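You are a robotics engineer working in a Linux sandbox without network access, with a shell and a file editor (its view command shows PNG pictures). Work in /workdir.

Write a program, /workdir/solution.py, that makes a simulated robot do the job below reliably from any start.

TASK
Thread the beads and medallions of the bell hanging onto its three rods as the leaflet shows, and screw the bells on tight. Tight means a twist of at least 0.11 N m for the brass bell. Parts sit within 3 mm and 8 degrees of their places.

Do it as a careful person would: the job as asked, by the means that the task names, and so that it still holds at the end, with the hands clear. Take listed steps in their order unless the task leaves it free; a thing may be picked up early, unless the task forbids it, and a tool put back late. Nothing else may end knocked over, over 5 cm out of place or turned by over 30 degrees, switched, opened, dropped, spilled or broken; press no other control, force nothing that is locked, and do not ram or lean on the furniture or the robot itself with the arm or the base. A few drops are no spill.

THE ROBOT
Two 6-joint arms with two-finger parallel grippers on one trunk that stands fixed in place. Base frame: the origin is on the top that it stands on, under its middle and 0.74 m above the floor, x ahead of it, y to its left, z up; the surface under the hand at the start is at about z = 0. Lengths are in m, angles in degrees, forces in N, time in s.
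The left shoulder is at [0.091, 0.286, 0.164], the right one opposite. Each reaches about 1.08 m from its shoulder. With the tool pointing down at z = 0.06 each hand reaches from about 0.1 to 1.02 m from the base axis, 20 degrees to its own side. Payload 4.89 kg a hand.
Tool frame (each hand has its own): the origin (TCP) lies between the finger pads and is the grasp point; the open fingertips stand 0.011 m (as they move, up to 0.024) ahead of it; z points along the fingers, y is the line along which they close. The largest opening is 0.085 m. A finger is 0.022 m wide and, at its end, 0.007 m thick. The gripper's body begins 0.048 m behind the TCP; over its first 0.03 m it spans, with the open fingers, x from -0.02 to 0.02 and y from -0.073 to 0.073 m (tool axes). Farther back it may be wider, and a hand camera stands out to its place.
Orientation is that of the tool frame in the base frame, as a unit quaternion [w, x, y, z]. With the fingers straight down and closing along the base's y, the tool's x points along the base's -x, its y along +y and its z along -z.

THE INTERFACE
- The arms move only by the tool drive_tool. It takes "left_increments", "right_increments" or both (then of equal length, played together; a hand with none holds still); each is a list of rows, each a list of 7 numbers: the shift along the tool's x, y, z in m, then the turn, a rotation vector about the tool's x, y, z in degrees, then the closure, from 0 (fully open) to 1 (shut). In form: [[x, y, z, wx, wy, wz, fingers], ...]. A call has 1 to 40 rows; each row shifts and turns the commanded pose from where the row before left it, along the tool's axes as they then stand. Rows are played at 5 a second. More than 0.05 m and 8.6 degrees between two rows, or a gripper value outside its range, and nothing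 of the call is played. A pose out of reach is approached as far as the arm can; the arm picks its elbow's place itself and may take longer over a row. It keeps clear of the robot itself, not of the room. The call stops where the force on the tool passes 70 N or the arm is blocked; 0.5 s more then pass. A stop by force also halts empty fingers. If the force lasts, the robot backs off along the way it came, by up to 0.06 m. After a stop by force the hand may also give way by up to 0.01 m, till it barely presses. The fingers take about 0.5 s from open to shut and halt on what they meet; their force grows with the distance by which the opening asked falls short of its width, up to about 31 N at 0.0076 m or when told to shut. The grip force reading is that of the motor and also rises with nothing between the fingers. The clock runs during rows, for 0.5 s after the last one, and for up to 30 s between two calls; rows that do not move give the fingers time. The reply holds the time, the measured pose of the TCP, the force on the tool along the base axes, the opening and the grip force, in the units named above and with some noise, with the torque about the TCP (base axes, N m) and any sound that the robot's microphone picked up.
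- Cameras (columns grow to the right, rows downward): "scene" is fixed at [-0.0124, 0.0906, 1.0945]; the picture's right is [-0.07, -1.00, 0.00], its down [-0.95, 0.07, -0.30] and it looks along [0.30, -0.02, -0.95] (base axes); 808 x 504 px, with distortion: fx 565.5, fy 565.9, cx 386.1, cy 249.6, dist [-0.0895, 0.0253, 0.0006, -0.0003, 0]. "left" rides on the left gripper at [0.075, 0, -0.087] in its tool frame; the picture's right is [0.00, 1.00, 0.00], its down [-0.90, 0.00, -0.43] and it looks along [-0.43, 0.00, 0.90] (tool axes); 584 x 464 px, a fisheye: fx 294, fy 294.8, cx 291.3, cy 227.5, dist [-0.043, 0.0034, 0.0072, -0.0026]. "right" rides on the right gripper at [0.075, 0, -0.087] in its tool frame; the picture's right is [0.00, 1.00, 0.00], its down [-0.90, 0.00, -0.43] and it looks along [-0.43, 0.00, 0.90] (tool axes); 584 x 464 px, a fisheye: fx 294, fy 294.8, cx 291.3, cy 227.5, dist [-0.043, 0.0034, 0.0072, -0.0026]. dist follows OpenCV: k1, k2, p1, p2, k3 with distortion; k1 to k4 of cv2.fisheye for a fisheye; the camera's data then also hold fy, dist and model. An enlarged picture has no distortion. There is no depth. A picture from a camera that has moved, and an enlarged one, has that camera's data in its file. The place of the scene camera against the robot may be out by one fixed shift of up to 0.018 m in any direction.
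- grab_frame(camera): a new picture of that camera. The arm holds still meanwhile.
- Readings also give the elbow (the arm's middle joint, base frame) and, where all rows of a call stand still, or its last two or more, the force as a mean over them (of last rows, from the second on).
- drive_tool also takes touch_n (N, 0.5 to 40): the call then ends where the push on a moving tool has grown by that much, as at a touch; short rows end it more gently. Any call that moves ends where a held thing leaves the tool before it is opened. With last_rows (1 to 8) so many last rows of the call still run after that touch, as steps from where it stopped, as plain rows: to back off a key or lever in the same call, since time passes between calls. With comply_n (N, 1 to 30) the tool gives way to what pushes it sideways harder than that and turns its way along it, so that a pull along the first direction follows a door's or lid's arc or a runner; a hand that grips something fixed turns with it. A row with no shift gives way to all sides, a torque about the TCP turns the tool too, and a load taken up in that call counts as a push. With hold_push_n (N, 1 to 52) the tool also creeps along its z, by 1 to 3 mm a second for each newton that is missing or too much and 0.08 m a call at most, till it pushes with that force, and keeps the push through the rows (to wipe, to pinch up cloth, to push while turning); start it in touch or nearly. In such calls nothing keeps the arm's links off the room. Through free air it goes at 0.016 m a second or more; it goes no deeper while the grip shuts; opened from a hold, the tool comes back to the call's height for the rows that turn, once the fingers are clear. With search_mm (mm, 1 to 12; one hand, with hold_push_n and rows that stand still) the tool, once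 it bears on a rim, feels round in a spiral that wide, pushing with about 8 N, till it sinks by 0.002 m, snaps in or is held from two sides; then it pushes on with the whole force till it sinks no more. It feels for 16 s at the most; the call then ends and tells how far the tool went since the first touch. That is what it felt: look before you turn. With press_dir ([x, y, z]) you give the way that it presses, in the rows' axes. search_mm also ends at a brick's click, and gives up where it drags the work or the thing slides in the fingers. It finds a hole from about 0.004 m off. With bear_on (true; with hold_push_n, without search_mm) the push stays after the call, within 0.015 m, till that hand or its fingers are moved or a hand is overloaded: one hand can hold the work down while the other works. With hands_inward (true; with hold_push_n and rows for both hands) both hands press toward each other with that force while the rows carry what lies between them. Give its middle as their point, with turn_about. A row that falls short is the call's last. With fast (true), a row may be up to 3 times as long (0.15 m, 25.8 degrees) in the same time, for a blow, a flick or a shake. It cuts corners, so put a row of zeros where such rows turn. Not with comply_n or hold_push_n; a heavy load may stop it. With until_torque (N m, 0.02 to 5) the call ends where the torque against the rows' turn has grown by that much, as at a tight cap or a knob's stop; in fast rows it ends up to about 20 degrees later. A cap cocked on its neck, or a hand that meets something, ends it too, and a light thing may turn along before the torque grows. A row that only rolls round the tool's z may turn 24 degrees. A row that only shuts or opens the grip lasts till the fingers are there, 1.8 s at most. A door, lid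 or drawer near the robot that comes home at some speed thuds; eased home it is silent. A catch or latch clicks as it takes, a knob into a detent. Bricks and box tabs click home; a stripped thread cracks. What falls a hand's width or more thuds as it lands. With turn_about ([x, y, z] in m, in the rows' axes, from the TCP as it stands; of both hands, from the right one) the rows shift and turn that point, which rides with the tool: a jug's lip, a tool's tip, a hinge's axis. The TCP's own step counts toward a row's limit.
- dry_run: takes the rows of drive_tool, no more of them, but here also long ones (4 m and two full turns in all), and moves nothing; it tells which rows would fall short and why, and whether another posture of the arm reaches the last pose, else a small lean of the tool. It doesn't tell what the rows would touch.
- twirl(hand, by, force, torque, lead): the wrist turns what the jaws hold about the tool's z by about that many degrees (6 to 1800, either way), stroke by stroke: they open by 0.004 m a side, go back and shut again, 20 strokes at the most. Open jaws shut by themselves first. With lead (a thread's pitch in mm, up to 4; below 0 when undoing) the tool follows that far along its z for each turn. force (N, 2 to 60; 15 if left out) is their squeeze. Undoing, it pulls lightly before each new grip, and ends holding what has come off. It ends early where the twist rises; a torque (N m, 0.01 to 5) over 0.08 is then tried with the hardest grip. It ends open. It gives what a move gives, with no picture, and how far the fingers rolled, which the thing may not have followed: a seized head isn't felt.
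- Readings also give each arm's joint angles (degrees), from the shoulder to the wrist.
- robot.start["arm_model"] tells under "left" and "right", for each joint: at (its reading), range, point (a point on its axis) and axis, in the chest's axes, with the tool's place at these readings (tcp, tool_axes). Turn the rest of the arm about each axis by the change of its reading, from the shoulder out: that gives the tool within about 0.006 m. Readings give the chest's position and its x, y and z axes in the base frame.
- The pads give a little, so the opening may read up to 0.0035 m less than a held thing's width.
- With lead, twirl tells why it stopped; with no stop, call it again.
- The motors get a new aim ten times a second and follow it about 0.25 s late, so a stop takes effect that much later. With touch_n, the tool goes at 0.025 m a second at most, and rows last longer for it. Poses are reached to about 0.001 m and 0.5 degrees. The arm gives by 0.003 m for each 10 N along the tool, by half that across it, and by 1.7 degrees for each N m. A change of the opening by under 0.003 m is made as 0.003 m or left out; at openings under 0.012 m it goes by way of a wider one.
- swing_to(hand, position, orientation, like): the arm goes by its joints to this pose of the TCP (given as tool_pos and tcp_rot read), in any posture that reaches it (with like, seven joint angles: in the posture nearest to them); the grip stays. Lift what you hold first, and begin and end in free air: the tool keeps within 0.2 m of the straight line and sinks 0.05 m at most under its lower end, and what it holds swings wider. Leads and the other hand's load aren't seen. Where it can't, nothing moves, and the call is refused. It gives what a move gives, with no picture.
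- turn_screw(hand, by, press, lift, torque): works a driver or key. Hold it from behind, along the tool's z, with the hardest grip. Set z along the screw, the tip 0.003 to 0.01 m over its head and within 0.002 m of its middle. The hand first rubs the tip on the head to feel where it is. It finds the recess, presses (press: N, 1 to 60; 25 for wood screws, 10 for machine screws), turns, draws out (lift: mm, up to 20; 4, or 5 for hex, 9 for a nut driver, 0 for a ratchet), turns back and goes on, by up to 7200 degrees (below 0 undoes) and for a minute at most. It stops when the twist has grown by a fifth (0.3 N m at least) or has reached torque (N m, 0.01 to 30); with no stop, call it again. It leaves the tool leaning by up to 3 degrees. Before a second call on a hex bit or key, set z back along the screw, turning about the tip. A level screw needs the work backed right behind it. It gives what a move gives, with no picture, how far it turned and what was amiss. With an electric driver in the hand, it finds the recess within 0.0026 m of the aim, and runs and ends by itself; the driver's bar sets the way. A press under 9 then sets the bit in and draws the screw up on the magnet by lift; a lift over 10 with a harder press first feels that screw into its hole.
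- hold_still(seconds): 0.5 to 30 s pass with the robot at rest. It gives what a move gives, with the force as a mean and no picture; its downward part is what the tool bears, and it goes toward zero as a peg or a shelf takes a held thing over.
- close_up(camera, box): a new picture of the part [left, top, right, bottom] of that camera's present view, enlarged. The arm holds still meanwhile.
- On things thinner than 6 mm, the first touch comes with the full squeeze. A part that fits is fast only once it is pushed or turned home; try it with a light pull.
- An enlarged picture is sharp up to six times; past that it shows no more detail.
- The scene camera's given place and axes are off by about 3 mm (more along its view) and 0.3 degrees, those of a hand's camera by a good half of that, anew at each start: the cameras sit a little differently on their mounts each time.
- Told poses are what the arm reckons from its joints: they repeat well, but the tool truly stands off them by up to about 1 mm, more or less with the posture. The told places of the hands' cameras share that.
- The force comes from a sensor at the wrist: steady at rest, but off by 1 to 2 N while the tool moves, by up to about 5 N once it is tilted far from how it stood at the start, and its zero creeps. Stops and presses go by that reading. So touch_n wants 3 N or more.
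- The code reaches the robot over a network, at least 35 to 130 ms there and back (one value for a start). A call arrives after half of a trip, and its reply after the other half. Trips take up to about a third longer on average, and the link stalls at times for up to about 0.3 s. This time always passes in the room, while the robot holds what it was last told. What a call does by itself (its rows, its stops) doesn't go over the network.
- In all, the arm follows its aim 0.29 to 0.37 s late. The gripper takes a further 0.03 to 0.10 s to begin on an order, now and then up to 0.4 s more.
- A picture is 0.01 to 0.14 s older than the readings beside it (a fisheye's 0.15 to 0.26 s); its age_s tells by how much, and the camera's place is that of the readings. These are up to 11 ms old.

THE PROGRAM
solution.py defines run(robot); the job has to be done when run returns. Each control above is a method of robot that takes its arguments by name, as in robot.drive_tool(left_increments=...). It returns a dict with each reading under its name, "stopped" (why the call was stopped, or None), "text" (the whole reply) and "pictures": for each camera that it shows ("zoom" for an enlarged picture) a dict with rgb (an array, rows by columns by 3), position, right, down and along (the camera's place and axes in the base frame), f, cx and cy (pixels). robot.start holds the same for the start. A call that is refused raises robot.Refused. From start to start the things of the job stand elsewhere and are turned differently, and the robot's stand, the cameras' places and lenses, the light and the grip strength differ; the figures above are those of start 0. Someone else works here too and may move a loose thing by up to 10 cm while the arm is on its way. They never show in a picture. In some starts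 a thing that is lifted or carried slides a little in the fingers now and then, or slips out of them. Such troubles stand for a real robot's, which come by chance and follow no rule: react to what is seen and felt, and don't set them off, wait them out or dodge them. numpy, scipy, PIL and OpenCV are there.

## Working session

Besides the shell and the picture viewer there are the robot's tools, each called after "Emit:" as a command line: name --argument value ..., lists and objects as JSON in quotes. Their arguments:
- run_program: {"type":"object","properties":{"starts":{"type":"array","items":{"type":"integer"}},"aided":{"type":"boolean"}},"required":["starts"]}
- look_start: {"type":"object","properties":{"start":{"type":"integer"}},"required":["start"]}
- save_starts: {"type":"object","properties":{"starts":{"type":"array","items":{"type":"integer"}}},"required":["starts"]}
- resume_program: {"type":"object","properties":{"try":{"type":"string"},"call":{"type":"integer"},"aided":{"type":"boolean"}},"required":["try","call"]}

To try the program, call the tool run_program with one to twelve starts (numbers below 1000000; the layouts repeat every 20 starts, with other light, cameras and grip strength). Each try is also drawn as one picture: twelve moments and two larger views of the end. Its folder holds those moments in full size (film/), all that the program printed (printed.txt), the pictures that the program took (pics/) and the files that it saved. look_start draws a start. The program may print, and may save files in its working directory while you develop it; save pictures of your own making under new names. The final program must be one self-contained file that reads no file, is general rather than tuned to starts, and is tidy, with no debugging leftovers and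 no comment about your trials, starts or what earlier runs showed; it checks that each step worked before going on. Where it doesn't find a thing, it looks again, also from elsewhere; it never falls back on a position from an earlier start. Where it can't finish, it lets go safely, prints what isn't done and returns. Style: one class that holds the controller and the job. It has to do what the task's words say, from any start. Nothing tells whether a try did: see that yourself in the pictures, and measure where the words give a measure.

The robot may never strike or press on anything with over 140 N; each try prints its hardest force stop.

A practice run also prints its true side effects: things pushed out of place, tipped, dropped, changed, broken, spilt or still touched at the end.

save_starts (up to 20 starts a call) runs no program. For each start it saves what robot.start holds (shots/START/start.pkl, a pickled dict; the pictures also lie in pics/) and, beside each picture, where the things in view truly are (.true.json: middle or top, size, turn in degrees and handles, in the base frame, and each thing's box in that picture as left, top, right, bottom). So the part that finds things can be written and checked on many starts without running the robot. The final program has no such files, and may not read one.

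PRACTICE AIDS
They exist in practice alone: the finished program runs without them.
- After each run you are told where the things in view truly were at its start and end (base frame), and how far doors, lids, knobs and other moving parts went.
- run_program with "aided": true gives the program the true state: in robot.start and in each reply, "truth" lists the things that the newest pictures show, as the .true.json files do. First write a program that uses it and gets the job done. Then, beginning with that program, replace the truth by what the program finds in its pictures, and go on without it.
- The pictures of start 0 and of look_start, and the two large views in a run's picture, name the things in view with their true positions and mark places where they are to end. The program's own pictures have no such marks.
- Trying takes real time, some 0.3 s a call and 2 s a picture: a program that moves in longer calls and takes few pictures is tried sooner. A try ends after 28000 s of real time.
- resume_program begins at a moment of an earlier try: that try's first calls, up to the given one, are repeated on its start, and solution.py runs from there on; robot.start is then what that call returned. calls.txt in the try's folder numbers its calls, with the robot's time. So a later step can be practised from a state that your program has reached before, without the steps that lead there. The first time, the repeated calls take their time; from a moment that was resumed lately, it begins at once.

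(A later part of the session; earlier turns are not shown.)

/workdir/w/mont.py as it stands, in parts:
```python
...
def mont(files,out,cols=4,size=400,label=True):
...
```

View /workdir/w/a.png

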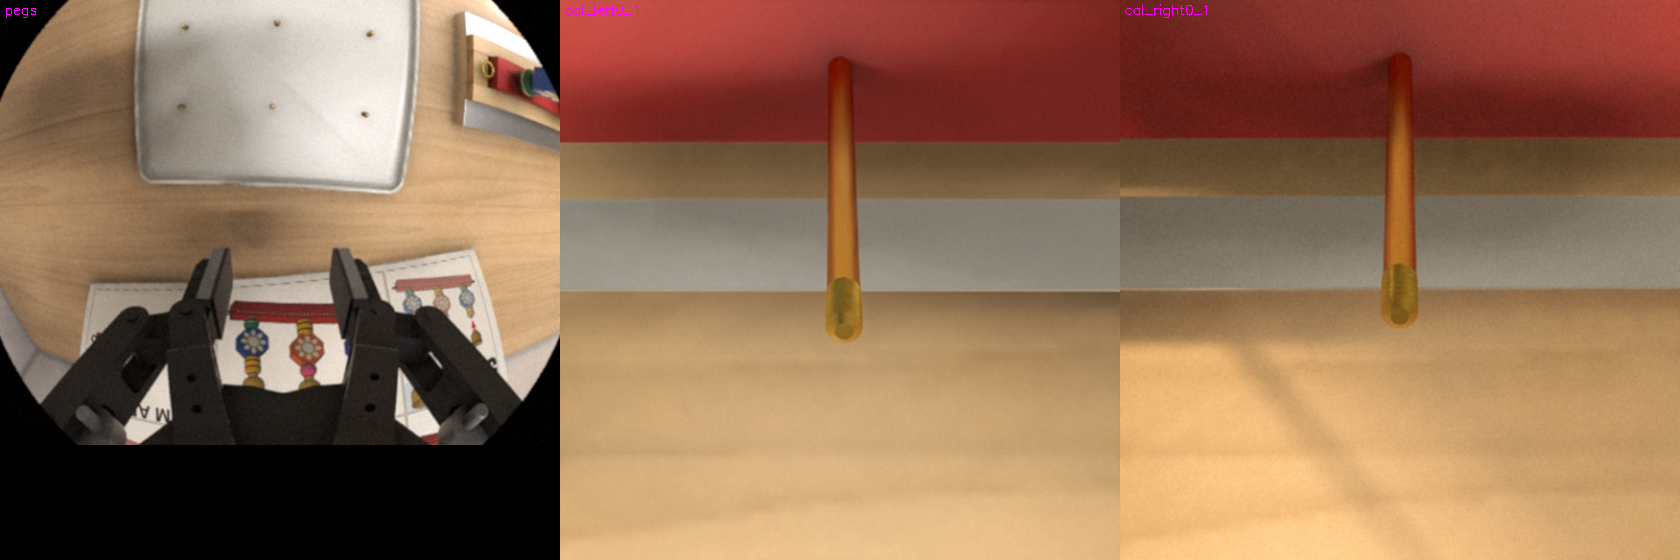

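```bash
cd /workdir && ls && ls w runs && cat w/base.py && cat w/cam.py w/mont.py
```

```text
__pycache__
pics
runs
shots
solution.py
start0
w
runs:
002_start0
003_start0
003_start17
003_start8
004_start3
005_start3
006_start0
007_start0
008_start0
009_start3
009_start6
010_start1
010_start10
010_start11
010_start2
010_start4
010_start5
010_start7
010_start9

w:
a.png
b.png
base.py
c.png
cam.py
explore1.py
m0.png
m1.png
m2.png
m3.png
m4.png
mont.py
import numpy as np, cv2, json, pickle
from scipy.spatial.transform import Rotation as Rot
np.set_printoptions(precision=4,suppress=True,linewidth=200)
LOG=open('log.txt','w')
def log(*a): print(*a,file=LOG,flush=True)
def down(yaw=0.0, pitch=0.0):
    R0 = np.array([[-1,0,0],[0,1,0],[0,0,-1.0]])
    return Rot.from_euler('z', yaw, degrees=True).as_matrix() @ R0 @ Rot.from_euler('y', pitch, degrees=True).as_matrix()
def qmat(q):
    return Rot.from_quat([q[1],q[2],q[3],q[0]]).as_matrix()
def extra(rep):
    return [l for l in rep['text'].split('\n') if not any(l.startswith(k) for k in ('clock','left_','right_','chest','truth','head')) and 'joints allow' not in l]
class Ctl:
    def __init__(s, robot):
        s.r = robot; s.last = robot.start; s.grip = {'left':0.0,'right':0.0}; s.n=0; s.cmd={h:s.pose(h) for h in s.grip}; s.truth=robot.start.get('truth')
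    def pose(s,h):
        return np.array(s.last[h+'_tool_pos']), qmat(s.last[h+'_tcp_rot'])
    def rows(s,h,p,R,step=0.04,ang=8.0,grip=None,tail=0):
        p0,R0 = s.cmd[h]
        if R is None: R=R0
        rv = Rot.from_matrix(R0.T@R).as_rotvec()
        n = int(max(1,np.ceil(np.linalg.norm(np.array(p)-p0)/step),np.ceil(np.degrees(np.linalg.norm(rv))/ang)))
        g = s.grip[h] if grip is None else grip
        s.grip[h]=g
        out=[];Rc=R0
        for i in range(n):
            d = Rc.T@((np.array(p)-p0)/n)
            out.append([*map(float,d),*map(float,np.degrees(rv)/n),g])
            Rc = Rc@Rot.from_rotvec(rv/n).as_matrix()
        return out+[[0,0,0,0,0,0,g]]*tail
    def rep(s,h,tag,p=None,R=None):
        q,Q=s.pose(h); L=s.last
        e='' if p is None else f"err {np.round((q-p)*1e3,1)}"
        if R is not None: e+=f" rot {np.round(np.degrees(Rot.from_matrix(Q@R.T).as_rotvec()),1)}"
        log(f"{L['clock']:.1f}",tag,h[0],q,e,'F',L[h+'_ft_force'],'T',L[h+'_torque'],'gap',L[h+'_finger_gap'],L[h+'_finger_force'],L['stopped'] or '',extra(L) or '')
    def go(s,h,p,R=None,step=0.04,ang=8.0,grip=None,tail=0,**kw):
        rows=s.rows(h,p,R,step,ang,grip,tail)
        for i in range(0,len(rows),40):
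            s.last = s.r.drive_tool(**{h+'_increments':rows[i:i+40]},**kw)
        s.cmd[h]=(np.array(p,float),s.cmd[h][1] if R is None else R)
        if s.last['stopped'] or np.linalg.norm(s.pose(h)[0]-p)>0.002: s.sync(h)
        s.rep(h,'go',np.array(p),R)
        return s.last
    def sync(s,h): s.cmd[h]=s.pose(h)
    def raw(s,h,rows,**kw):
        s.last = s.r.drive_tool(**{h+'_increments':rows},**kw); s.grip[h]=rows[-1][6]
        s.rep(h,'raw')
    def fingers(s,h,gap):
        s.raw(h,[[0,0,0,0,0,0,float(np.clip(1-gap/0.085,0,1))]]*2)
    def shot(s,cam,name,box=None):
        rep = s.r.grab_frame(camera=cam) if box is None else s.r.close_up(camera=cam,box=box)
        pic = rep['pictures']['zoom' if box else cam]
        s.truth=rep.get('truth')
        pickle.dump((pic,{k:v for k,v in rep.items() if k!='pictures'}),open(name+'.pkl','wb'))
        cv2.imwrite(name+'.png',pic['rgb'][:,:,::-1])
        return pic
    def things(s,key):
        return sorted([t for t in s.truth if key in t['name']],key=lambda t:-t['centre'][1])
    def show(s,key):
        for t in s.things(key): log('    truth',t)
import numpy as np, cv2, pickle
def load(p):
    return pickle.load(open(p,'rb'))
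def axes(pic): return np.array([pic['right'],pic['down'],pic['along']],float)
def ray(pic,uv):
    uv=np.atleast_2d(np.array(uv,float))
    K=np.array([[pic['f'],0,pic['cx']],[0,pic.get('fy',pic['f']),pic['cy']],[0,0,1]])
    m=pic.get('model')
    if m=='fisheye': n=cv2.fisheye.undistortPoints(uv[:,None],K,np.array(pic['dist'],float))[:,0]
    elif m=='radial': n=cv2.undistortPoints(uv[:,None],K,np.array(pic['dist'],float))[:,0]
    else: n=(uv-K[:2,2])/pic['f']
    return np.c_[n,np.ones(len(n))]@axes(pic)
def hit(pic,uv,val,ax=2):
    d=ray(pic,uv); p=np.array(pic['position'])
    return p+d*((val-p[ax])/d[:,ax])[:,None]
def proj(pic,P):
    c=(np.atleast_2d(P)-pic['position'])@axes(pic).T
    n=c[:,:2]/c[:,2:]
    m=pic.get('model')
    if m=='fisheye':
        r=np.linalg.norm(n,axis=1)+1e-12; th=np.arctan(r); k=pic['dist']
        n=n*(th*(1+k[0]*th**2+k[1]*th**4+k[2]*th**6+k[3]*th**8)/r)[:,None]
    return n*[pic['f'],pic.get('fy',pic['f'])]+[pic['cx'],pic['cy']]
import sys,cv2,numpy as np
def mont(files,out,cols=4,size=400,label=True):
    ims=[]
    for f in files:
        im=cv2.imread(f) if isinstance(f,str) else f
        s=size/im.shape[1]; im=cv2.resize(im,None,fx=s,fy=s,interpolation=cv2.INTER_AREA if s<1 else cv2.INTER_CUBIC)
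        if label and isinstance(f,str): cv2.putText(im,f.split('/')[-1][:-4],(4,14),0,0.45,(255,0,255),1)
        ims.append(im)
    h=max(i.shape[0] for i in ims); ims=[cv2.copyMakeBorder(i,0,h-i.shape[0],0,size-i.shape[1],0) for i in ims]
    while len(ims)%cols: ims.append(ims[0]*0)
    cv2.imwrite(out,np.vstack([np.hstack(ims[k:k+cols]) for k in range(0,len(ims),cols)]))
if __name__=='__main__':
    mont(sys.argv[3:],'/workdir/w/a.png',int(sys.argv[1]),int(sys.argv[2]))
```

```bash
cd /workdir && cat solution.py && ls runs/010_start1 | head -150
```

```text
import numpy as np, cv2, json, pickle
from scipy.spatial.transform import Rotation as Rot
np.set_printoptions(precision=4,suppress=True,linewidth=200)
LOG=open('log.txt','w')
def log(*a): print(*a,file=LOG,flush=True)
def down(yaw=0.0, pitch=0.0):
    R0 = np.array([[-1,0,0],[0,1,0],[0,0,-1.0]])
    return Rot.from_euler('z', yaw, degrees=True).as_matrix() @ R0 @ Rot.from_euler('y', pitch, degrees=True).as_matrix()
def qmat(q):
    return Rot.from_quat([q[1],q[2],q[3],q[0]]).as_matrix()
def extra(rep):
    return [l for l in rep['text'].split('\n') if not any(l.startswith(k) for k in ('clock','left_','right_','chest','truth','head')) and 'joints allow' not in l]
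class Ctl:
    def __init__(s, robot):
        s.r = robot; s.last = robot.start; s.grip = {'left':0.0,'right':0.0}; s.n=0; s.cmd={h:s.pose(h) for h in s.grip}; s.truth=robot.start.get('truth')
    def pose(s,h):
        return np.array(s.last[h+'_tool_pos']), qmat(s.last[h+'_tcp_rot'])
    def rows(s,h,p,R,step=0.04,ang=8.0,grip=None,tail=0):
        p0,R0 = s.cmd[h]
        if R is None: R=R0
        rv = Rot.from_matrix(R0.T@R).as_rotvec()
        n = int(max(1,np.ceil(np.linalg.norm(np.array(p)-p0)/step),np.ceil(np.degrees(np.linalg.norm(rv))/ang)))
        g = s.grip[h] if grip is None else grip
        s.grip[h]=g
        out=[];Rc=R0
        for i in range(n):
            d = Rc.T@((np.array(p)-p0)/n)
            out.append([*map(float,d),*map(float,np.degrees(rv)/n),g])
            Rc = Rc@Rot.from_rotvec(rv/n).as_matrix()
        return out+[[0,0,0,0,0,0,g]]*tail
    def rep(s,h,tag,p=None,R=None):
        q,Q=s.pose(h); L=s.last
        e='' if p is None else f"err {np.round((q-p)*1e3,1)}"
        if R is not None: e+=f" rot {np.round(np.degrees(Rot.from_matrix(Q@R.T).as_rotvec()),1)}"
        log(f"{L['clock']:.1f}",tag,h[0],q,e,'F',L[h+'_ft_force'],'T',L[h+'_torque'],'gap',L[h+'_finger_gap'],L[h+'_finger_force'],L['stopped'] or '',extra(L) or '')
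    def go(s,h,p,R=None,step=0.04,ang=8.0,grip=None,tail=0,**kw):
        rows=s.rows(h,p,R,step,ang,grip,tail)
        for i in range(0,len(rows),40):
            s.last = s.r.drive_tool(**{h+'_increments':rows[i:i+40]},**kw)
        s.cmd[h]=(np.array(p,float),s.cmd[h][1] if R is None else R)
        q,Q=s.pose(h)
        if np.linalg.norm(q-p)>0.003: s.sync(h)
        elif not s.last['stopped']:
            P0,R0=s.cmd[h]
            s.cmd[h]=(P0+0.4*(q-P0),Rot.from_rotvec(0.4*Rot.from_matrix(Q@R0.T).as_rotvec()).as_matrix()@R0)
        else: s.sync(h)
        s.rep(h,'go',np.array(p),R)
        return s.last
    def sync(s,h): s.cmd[h]=s.pose(h)
    def raw(s,h,rows,**kw):
        s.last = s.r.drive_tool(**{h+'_increments':rows},**kw); s.grip[h]=rows[-1][6]
        s.rep(h,'raw')
    def fingers(s,h,gap):
        s.raw(h,[[0,0,0,0,0,0,float(np.clip(1-gap/0.085,0,1))]]*2)
    def shot(s,cam,name,box=None):
        rep = s.r.grab_frame(camera=cam) if box is None else s.r.close_up(camera=cam,box=box)
        pic = rep['pictures']['zoom' if box else cam]
        s.truth=rep.get('truth')
        pickle.dump((pic,{k:v for k,v in rep.items() if k!='pictures'}),open(name+'.pkl','wb'))
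        cv2.imwrite(name+'.png',pic['rgb'][:,:,::-1])
        return pic
    def things(s,key):
        return sorted([t for t in s.truth if key in t['name']],key=lambda t:-t['centre'][1])
    def show(s,key):
        for t in s.things(key): log('    truth',t)

PARK={'left':[0.38,0.46,0.40],'right':[0.38,-0.46,0.40]}
BASE={'left':np.array([0.06,0.42]),'right':np.array([0.06,-0.42])}
PLAN=[['green','yellow','green'],['blue','orange','blue'],['yellow','pink','yellow'],['brass']*3]
H={'green':0.02,'pink':0.02,'yellow':0.026,'blue':0.044,'orange':0.044,'brass':0.036}
AHEAD={'green':0.018,'pink':0.018,'yellow':0.016,'blue':0.024,'orange':0.024,'brass':0.021}
OPEN={'green':0.038,'pink':0.038,'yellow':0.038,'blue':0.036,'orange':0.036,'brass':0.046}
def proj(pic,P):
    c=(np.atleast_2d(P)-pic['position'])@np.array([pic['right'],pic['down'],pic['along']]).T
    n=c[:,:2]/c[:,2:]
    r=np.linalg.norm(n,axis=1)+1e-12; th=np.arctan(r); k=pic['dist']
    n=n*(th*(1+k[0]*th**2+k[1]*th**4+k[2]*th**6+k[3]*th**8)/r)[:,None]
    return n*[pic['f'],pic['fy']]+[pic['cx'],pic['cy']]
def run(robot):
    c=Ctl(robot); ev=open('events.txt','w')
    def note(*a): print(*a,file=ev,flush=True); log('***',*a)
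    def zoom(h,P,name,half=49):
        p,R=c.pose(h)
        pic=dict(robot.start['pictures'][h]); pic.update(position=p+R@[0.075,0,-0.087],right=R[:,1],down=R@[-0.902,0,-0.431],along=R@[-0.431,0,0.902])
        u,v=proj(pic,P)[0]
        return c.shot(h,name,[int(u-half),int(v-half),int(u+half),int(v+half)])
    for h in PARK:
        p=c.pose(h)[0]; c.go(h,[p[0],p[1],0.40],down(0))
        if h=='right' and p[1]<-0.6: c.go(h,[0.42,-0.6,0.40],down(0))
        c.go(h,PARK[h],down(0))
    c.shot('scene','scene')
    c.go('left',[0.33,0.15,0.25],down(0)); c.shot('left','survey_l'); T={(t['name'],tuple(t['centre'])):t for t in c.truth}
    bar=np.array(c.things('hanger bar')[0]['centre']); tips=[np.array([bar[0],bar[1]+d,0.135]) for d in (0.08,0,-0.08)]
    for h in ('left','right'):
        if h=='right':
            c.go('left',PARK['left'],down(0)); c.go(h,[0.35,-0.33,0.25],down(0)); c.shot(h,'survey_r'); T.update({(t['name'],tuple(t['centre'])):t for t in c.truth})
        for i,yaw in enumerate((0,50,-50)):
            c.go(h,tips[1]+[0,0,0.07],down(yaw)); c.shot(h,f'cal_{h}{i}')
            for j in range(3): zoom(h,tips[j]-[0,0,0.01],f'cal_{h}{i}_{j}')
    parts=list(T.values()); cur='right'; tops=[0.039]*3; n=0
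    for layer in PLAN:
        for j in (0,1,2):
            k=layer[j]; n+=1; h='left' if k in('green','pink','yellow') else 'right'
            if h!=cur: c.go(cur,PARK[cur],down(0)); cur=h
            t=[t for t in parts if k in t['name']][0]; parts.remove(t); P=np.array(t['centre'])
            for attempt in range(3):
                rad=np.degrees(np.arctan2(*(P[:2]-BASE[h])[::-1]))
                if k in('blue','orange'):
                    y=t['yaw']+180; cands=[(y,0),(y,-15),(y,15),(y-180,0),(y-180,15),(y-180,-15),(y,-25),(y,25)]
                else: cands=[(0,0)]+[(rad,l) for l in (10,15,20,25,30)]
                for yaw,lean in cands:
                    R=down(yaw,lean); G=P-R[:,2]*AHEAD[k]
                    if lean: G[2]+=0.002
                    A=G+[0,0,0.07]
                    rows=c.rows(h,[A[0],A[1],0.23],R,step=0.5,ang=100)
                    rows+= [[*map(float,R.T@[0,0,G[2]-0.23]),0,0,0,0]]
                    r=robot.dry_run(**{h+'_increments':rows})
                    if 'short' not in r['text']: break
                else: note('unreachable',k,P,r['text']); return
                c.go(h,[A[0],A[1],0.23],R,grip=1-OPEN[k]/0.085)
                c.go(h,A,R)
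                zoom(h,P,f'p{n:02d}_{k}_look',60)
                near=[t for t in c.things(k) if t['centre'][2]<0.04 and np.linalg.norm(np.array(t['centre'])-P)<0.004]
                if near: P=np.array(near[0]['centre']); G=P-R[:,2]*AHEAD[k]+[0,0,0.002*bool(lean)]; break
                c.shot(h,f'p{n:02d}_moved')
                note(n,k,'moved from',P,[(t['name'],t['centre'],t['yaw']) for t in c.truth])
                parts=[t for t in c.truth if t['centre'][2]<0.04 and 'tray' not in t['name'] and 'holder' not in t['name']]+[t for t in parts if (t['centre'][1]>bar[1])!=(P[1]>bar[1])]
                t=min([t for t in parts if k in t['name']],key=lambda t:np.linalg.norm(np.array(t['centre'])-P)); parts.remove(t); P=np.array(t['centre'])
                c.go(h,[A[0],A[1],0.23],R)
            c.go(h,G,R,step=0.02)
            W={'blue':0.016,'orange':0.016,'brass':0.031}.get(k,0.0225)
            c.raw(h,[[0,0,0,0,0,0,1-g/0.085] for g in (W+0.008,W+0.004,W,W-0.004)]+[[0,0,0,0,0,0,1]])
            zoom(h,P,f'p{n:02d}_{k}_grip',60)
            p,Q=c.pose(h); off=Q.T@(P-p)
            note(n,k,P,'yaw',round(yaw),'lean',lean,'gap',c.last[h+'_finger_gap'],'J',c.last[h+'_joint angles'])
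            R2=down(0,lean) if k not in('blue','orange') else down(90*np.sign(yaw),lean)
            def lost():
                if c.last['stopped'] or c.last[h+'_finger_gap']<0.008:
                    note('LOST?',c.last['clock'],c.last['stopped'],extra(c.last),c.pose(h)[0],c.last[h+'_finger_gap'])
                    c.last=robot.hold_still(seconds=3); note(extra(c.last)); c.sync(h); c.shot(h,f'lost{n}'); T1=c.things(k)
                    c.go(h,c.pose(h)[0]*[1,1,0]+[0,0,0.3],down(0),grip=0.0); c.shot(h,f'lost{n}b'); T1+=c.things(k)
                    c.go(h,PARK[h],down(0)); c.shot('scene',f'lost{n}_scene'); T1+=c.things(k)
                    note({(tuple(t['centre']),t['tilt'],t['yaw']) for t in T1}); return True
            c.go(h,[G[0],G[1],0.23],R)
            if lost(): continue
            O=tips[j]+[0,0,H[k]/2+0.03]-R2@off
            c.go(h,[O[0],O[1],0.23],R2)
            if lost(): continue
            c.go(h,O,R2)
            if lost(): continue
            p,Q=c.pose(h)
            zoom(h,p+Q@off,f'p{n:02d}_{k}_held',60)
            tt=max(c.things(k),key=lambda t:t['centre'][2]-np.linalg.norm(np.array(t['centre'])-p)*3)
            off2=Q.T@(np.array(tt['centre'])-p)
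            if np.linalg.norm(off2-off)>0.0025 or tt['tilt']>2: note('SLID',np.round((off2-off)*1e3,1),tt['tilt'],tt['yaw'])
            off=off2
            zoom(h,tips[j],f'p{n:02d}_{k}_tip')
            O=tips[j]+[0,0,H[k]/2+0.004]-R2@off
            c.go(h,O,R2)
            if lost(): continue
            zend=max(tops[j]+H[k]/2-0.001-(R2@off)[2],0.135-0.043) if k!='brass' else O[2]-0.012
            for tr in range(2):
                c.go(h,[O[0],O[1],zend],R2,step=0.005,touch_n=12 if k!='brass' else 6)
                p,Q=c.pose(h); foot=(p+Q@off)[2]-H[k]/2
                note('   foot',round(foot,4),'F',c.last[h+'_ft_force'],(c.last['stopped'] or '')[:70])
                if foot<0.1335: break
            if k=='brass':
                c.sync(h)
                c.raw(h,[[0,0,0,*map(float,R2.T@[0,0,-8.0]),1]]*12,turn_about=[*map(float,off)]); c.sync(h)
                note('   turned F',c.last[h+'_ft_force'],c.last[h+'_torque'],extra(c.last))
            elif foot>0.13: note('JAM'); zoom(h,tips[j],f'jam{n}')
            c.fingers(h,OPEN[k])
            p,R3=c.cmd[h]
            c.go(h,[p[0],p[1],0.23],R3)
            tops[j]+=H[k]
            zoom(h,[*tips[j][:2],0.1],f'p{n:02d}_{k}_after',70)
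            note('   ->',[(t['centre'],t['yaw'],t['tilt']) for t in c.things(k) if np.linalg.norm(np.array(t['centre'][:2])-tips[j][:2])<0.03],extra(c.last))
    c.go(h,[0.33,-0.33,0.23],down(0)); c.go(h,[0.36,-0.35,0.12],down(0)); c.shot(h,'pegs'); c.go(h,PARK[h],down(0))
    note('done',c.last['clock'])
cal_left0.pkl
cal_left0.png
cal_left0_0.pkl
cal_left0_0.png
cal_left0_1.pkl
cal_left0_1.png
cal_left0_2.pkl
cal_left0_2.png
cal_left1.pkl
cal_left1.png
cal_left1_0.pkl
cal_left1_0.png
cal_left1_1.pkl
cal_left1_1.png
cal_left1_2.pkl
cal_left1_2.png
cal_left2.pkl
cal_left2.png
cal_left2_0.pkl
cal_left2_0.png
cal_left2_1.pkl
cal_left2_1.png
cal_left2_2.pkl
cal_left2_2.png
cal_right0.pkl
cal_right0.png
cal_right0_0.pkl
cal_right0_0.png
cal_right0_1.pkl
cal_right0_1.png
cal_right0_2.pkl
cal_right0_2.png
cal_right1.pkl
cal_right1.png
cal_right1_0.pkl
cal_right1_0.png
cal_right1_1.pkl
cal_right1_1.png
cal_right1_2.pkl
cal_right1_2.png
cal_right2.pkl
cal_right2.png
cal_right2_0.pkl
cal_right2_0.png
cal_right2_1.pkl
cal_right2_1.png
cal_right2_2.pkl
cal_right2_2.png
calls.txt
events.txt
film
film.png
log.txt
p01_green_after.pkl
p01_green_after.png
p01_green_grip.pkl
p01_green_grip.png
p01_green_held.pkl
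p01_green_held.png
p01_green_look.pkl
p01_green_look.png
p01_green_tip.pkl
p01_green_tip.png
p02_yellow_after.pkl
p02_yellow_after.png
p02_yellow_grip.pkl
p02_yellow_grip.png
p02_yellow_held.pkl
p02_yellow_held.png
p02_yellow_look.pkl
p02_yellow_look.png
p02_yellow_tip.pkl
p02_yellow_tip.png
p03_green_after.pkl
p03_green_after.png
p03_green_grip.pkl
p03_green_grip.png
p03_green_held.pkl
p03_green_held.png
p03_green_look.pkl
p03_green_look.png
p03_green_tip.pkl
p03_green_tip.png
p04_blue_after.pkl
p04_blue_after.png
p04_blue_grip.pkl
p04_blue_grip.png
p04_blue_held.pkl
p04_blue_held.png
p04_blue_look.pkl
p04_blue_look.png
p04_blue_tip.pkl
p04_blue_tip.png
p05_orange_after.pkl
p05_orange_after.png
p05_orange_grip.pkl
p05_orange_grip.png
p05_orange_held.pkl
p05_orange_held.png
p05_orange_look.pkl
p05_orange_look.png
p05_orange_tip.pkl
p05_orange_tip.png
p06_blue_after.pkl
p06_blue_after.png
p06_blue_grip.pkl
p06_blue_grip.png
p06_blue_held.pkl
p06_blue_held.png
p06_blue_look.pkl
p06_blue_look.png
p06_blue_tip.pkl
p06_blue_tip.png
p07_yellow_after.pkl
p07_yellow_after.png
p07_yellow_grip.pkl
p07_yellow_grip.png
p07_yellow_held.pkl
p07_yellow_held.png
p07_yellow_look.pkl
p07_yellow_look.png
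p07_yellow_tip.pkl
p07_yellow_tip.png
p08_pink_after.pkl
p08_pink_after.png
p08_pink_grip.pkl
p08_pink_grip.png
p08_pink_held.pkl
p08_pink_held.png
p08_pink_look.pkl
p08_pink_look.png
p08_pink_tip.pkl
p08_pink_tip.png
p09_yellow_after.pkl
p09_yellow_after.png
p09_yellow_grip.pkl
p09_yellow_grip.png
p09_yellow_held.pkl
p09_yellow_held.png
p09_yellow_look.pkl
p09_yellow_look.png
p09_yellow_tip.pkl
p09_yellow_tip.png
p10_brass_after.pkl
p10_brass_after.png
p10_brass_grip.pkl
p10_brass_grip.png
p10_brass_held.pkl
p10_brass_held.png
p10_brass_look.pkl
```

```bash
cd /workdir && python3 w/mont.py 4 480 runs/010_start{1,2,4,5}/survey_l.png runs/010_start{1,2,4,5}/survey_r.png runs/010_start{7,9,10,11}/survey_l.png runs/010_start{7,9,10,11}/survey_r.png
```

```text
(no output)
```

View /workdir/w/a.png

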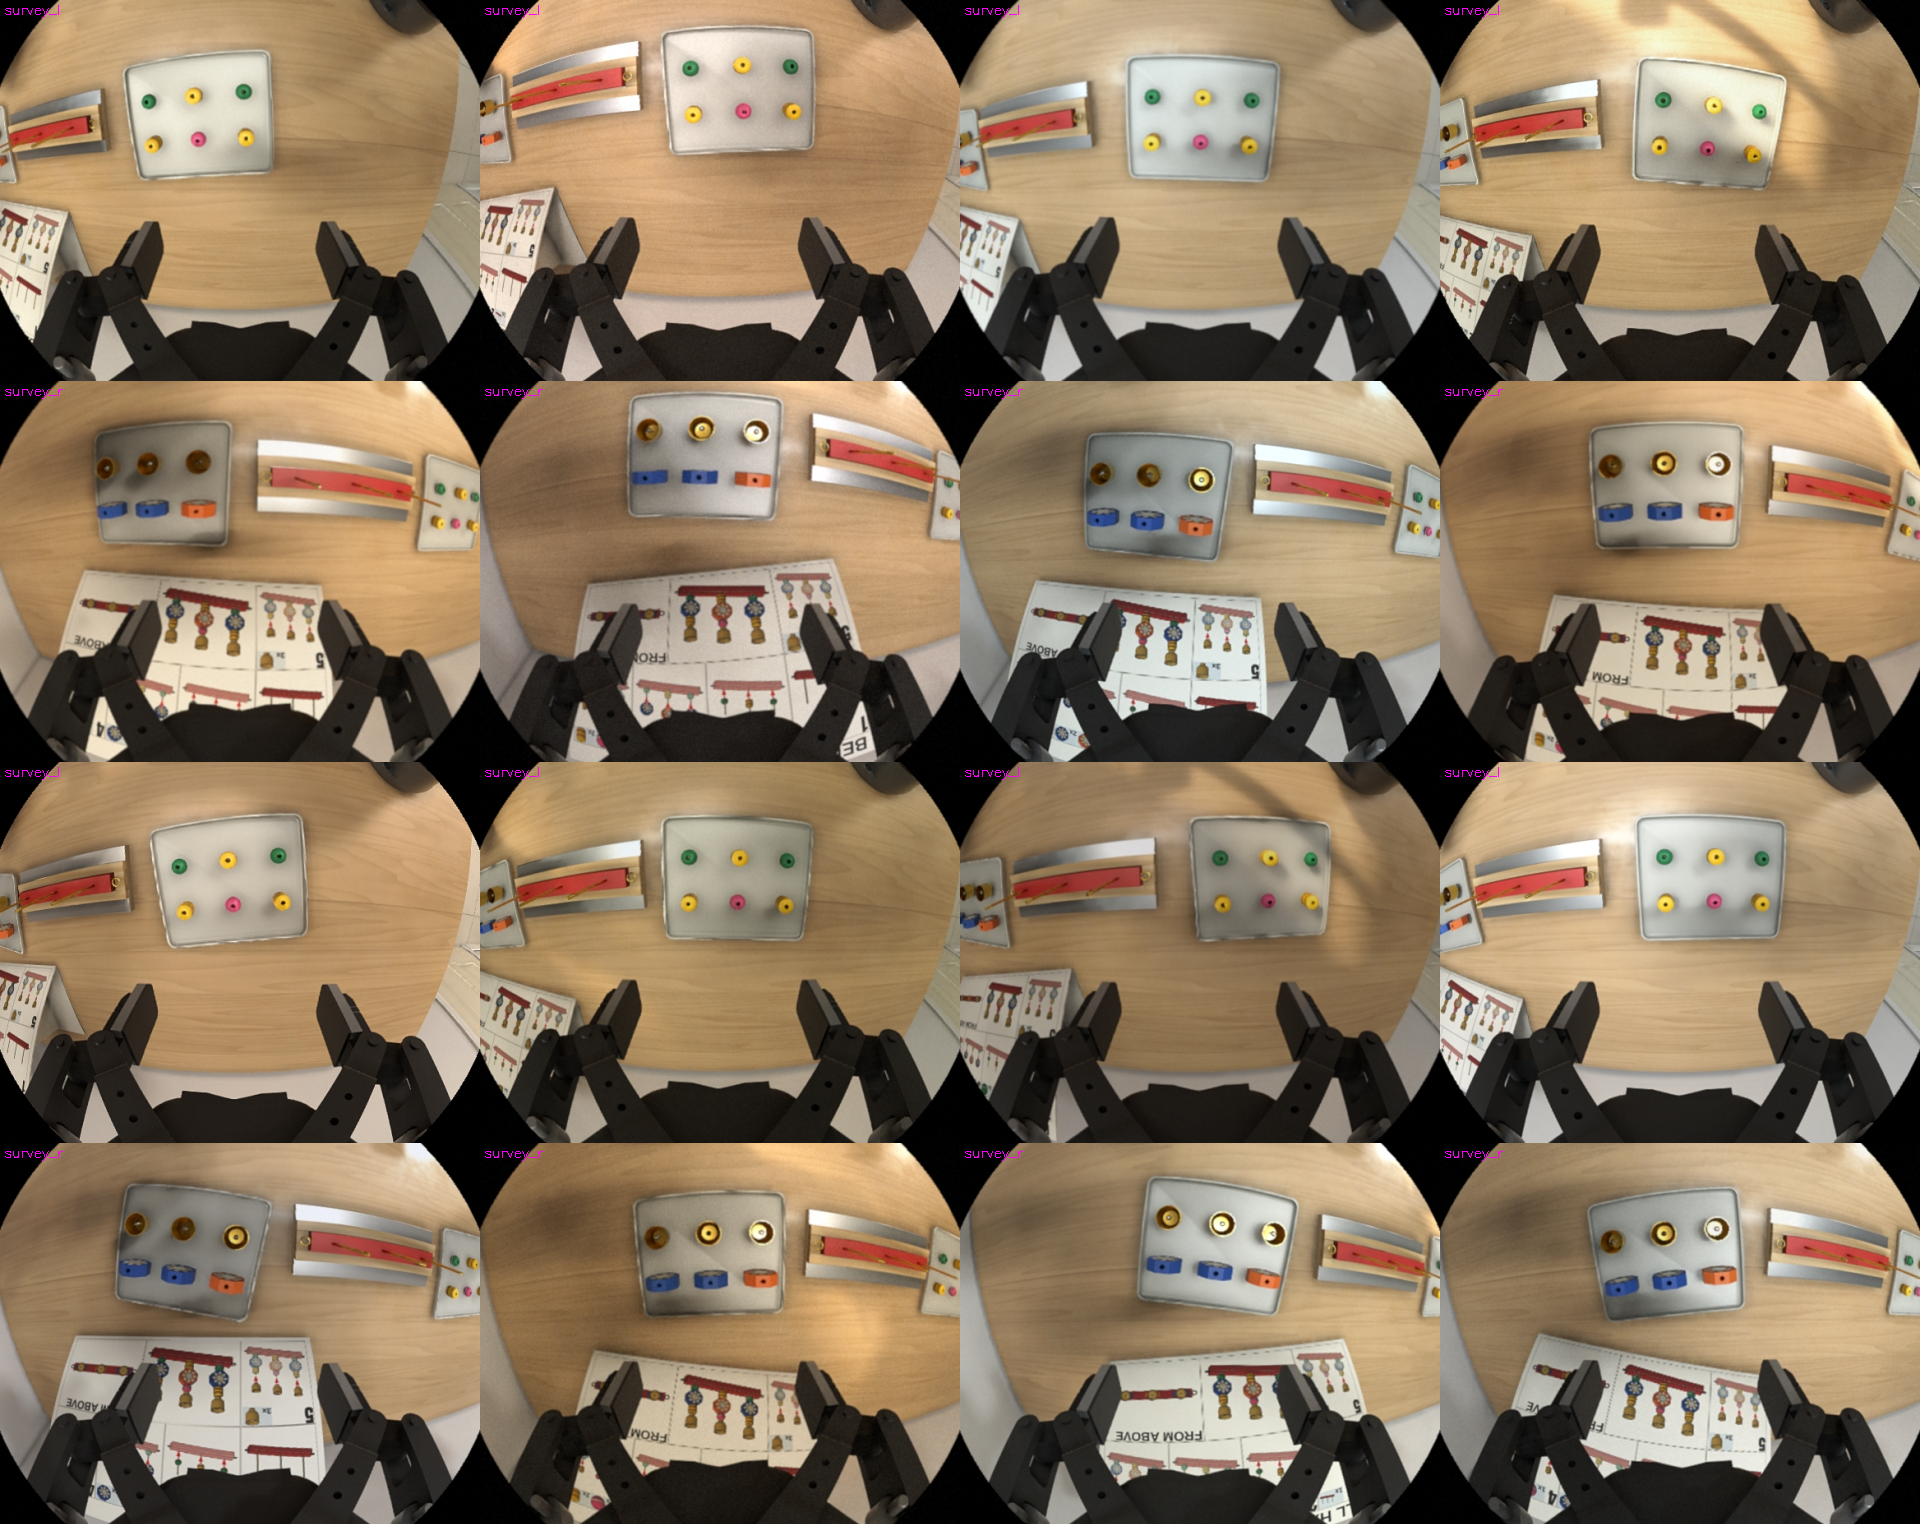

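```bash
cd /workdir && python3 - <<'E'
import sys; sys.path.insert(0,'w')
from mont import mont
fs=[]
for p in ('p01_green','p02_yellow','p05_orange','p08_pink','p11_brass'):
    for k in ('look','grip','held','tip','after'):
        fs.append(f'runs/010_start1/{p}_{k}.png')
mont(fs,'w/a.png',5,380)
fs=[]
for s in (1,2,10):
    for i in range(3):
        fs.append(f'runs/010_start{s}/cal_left{i}.png')
        for j in range(3): fs.append(f'runs/010_start{s}/cal_left{i}_{j}.png')
mont(fs[:24],'w/b.png',4,400)
E
```

```text
(no output)
```

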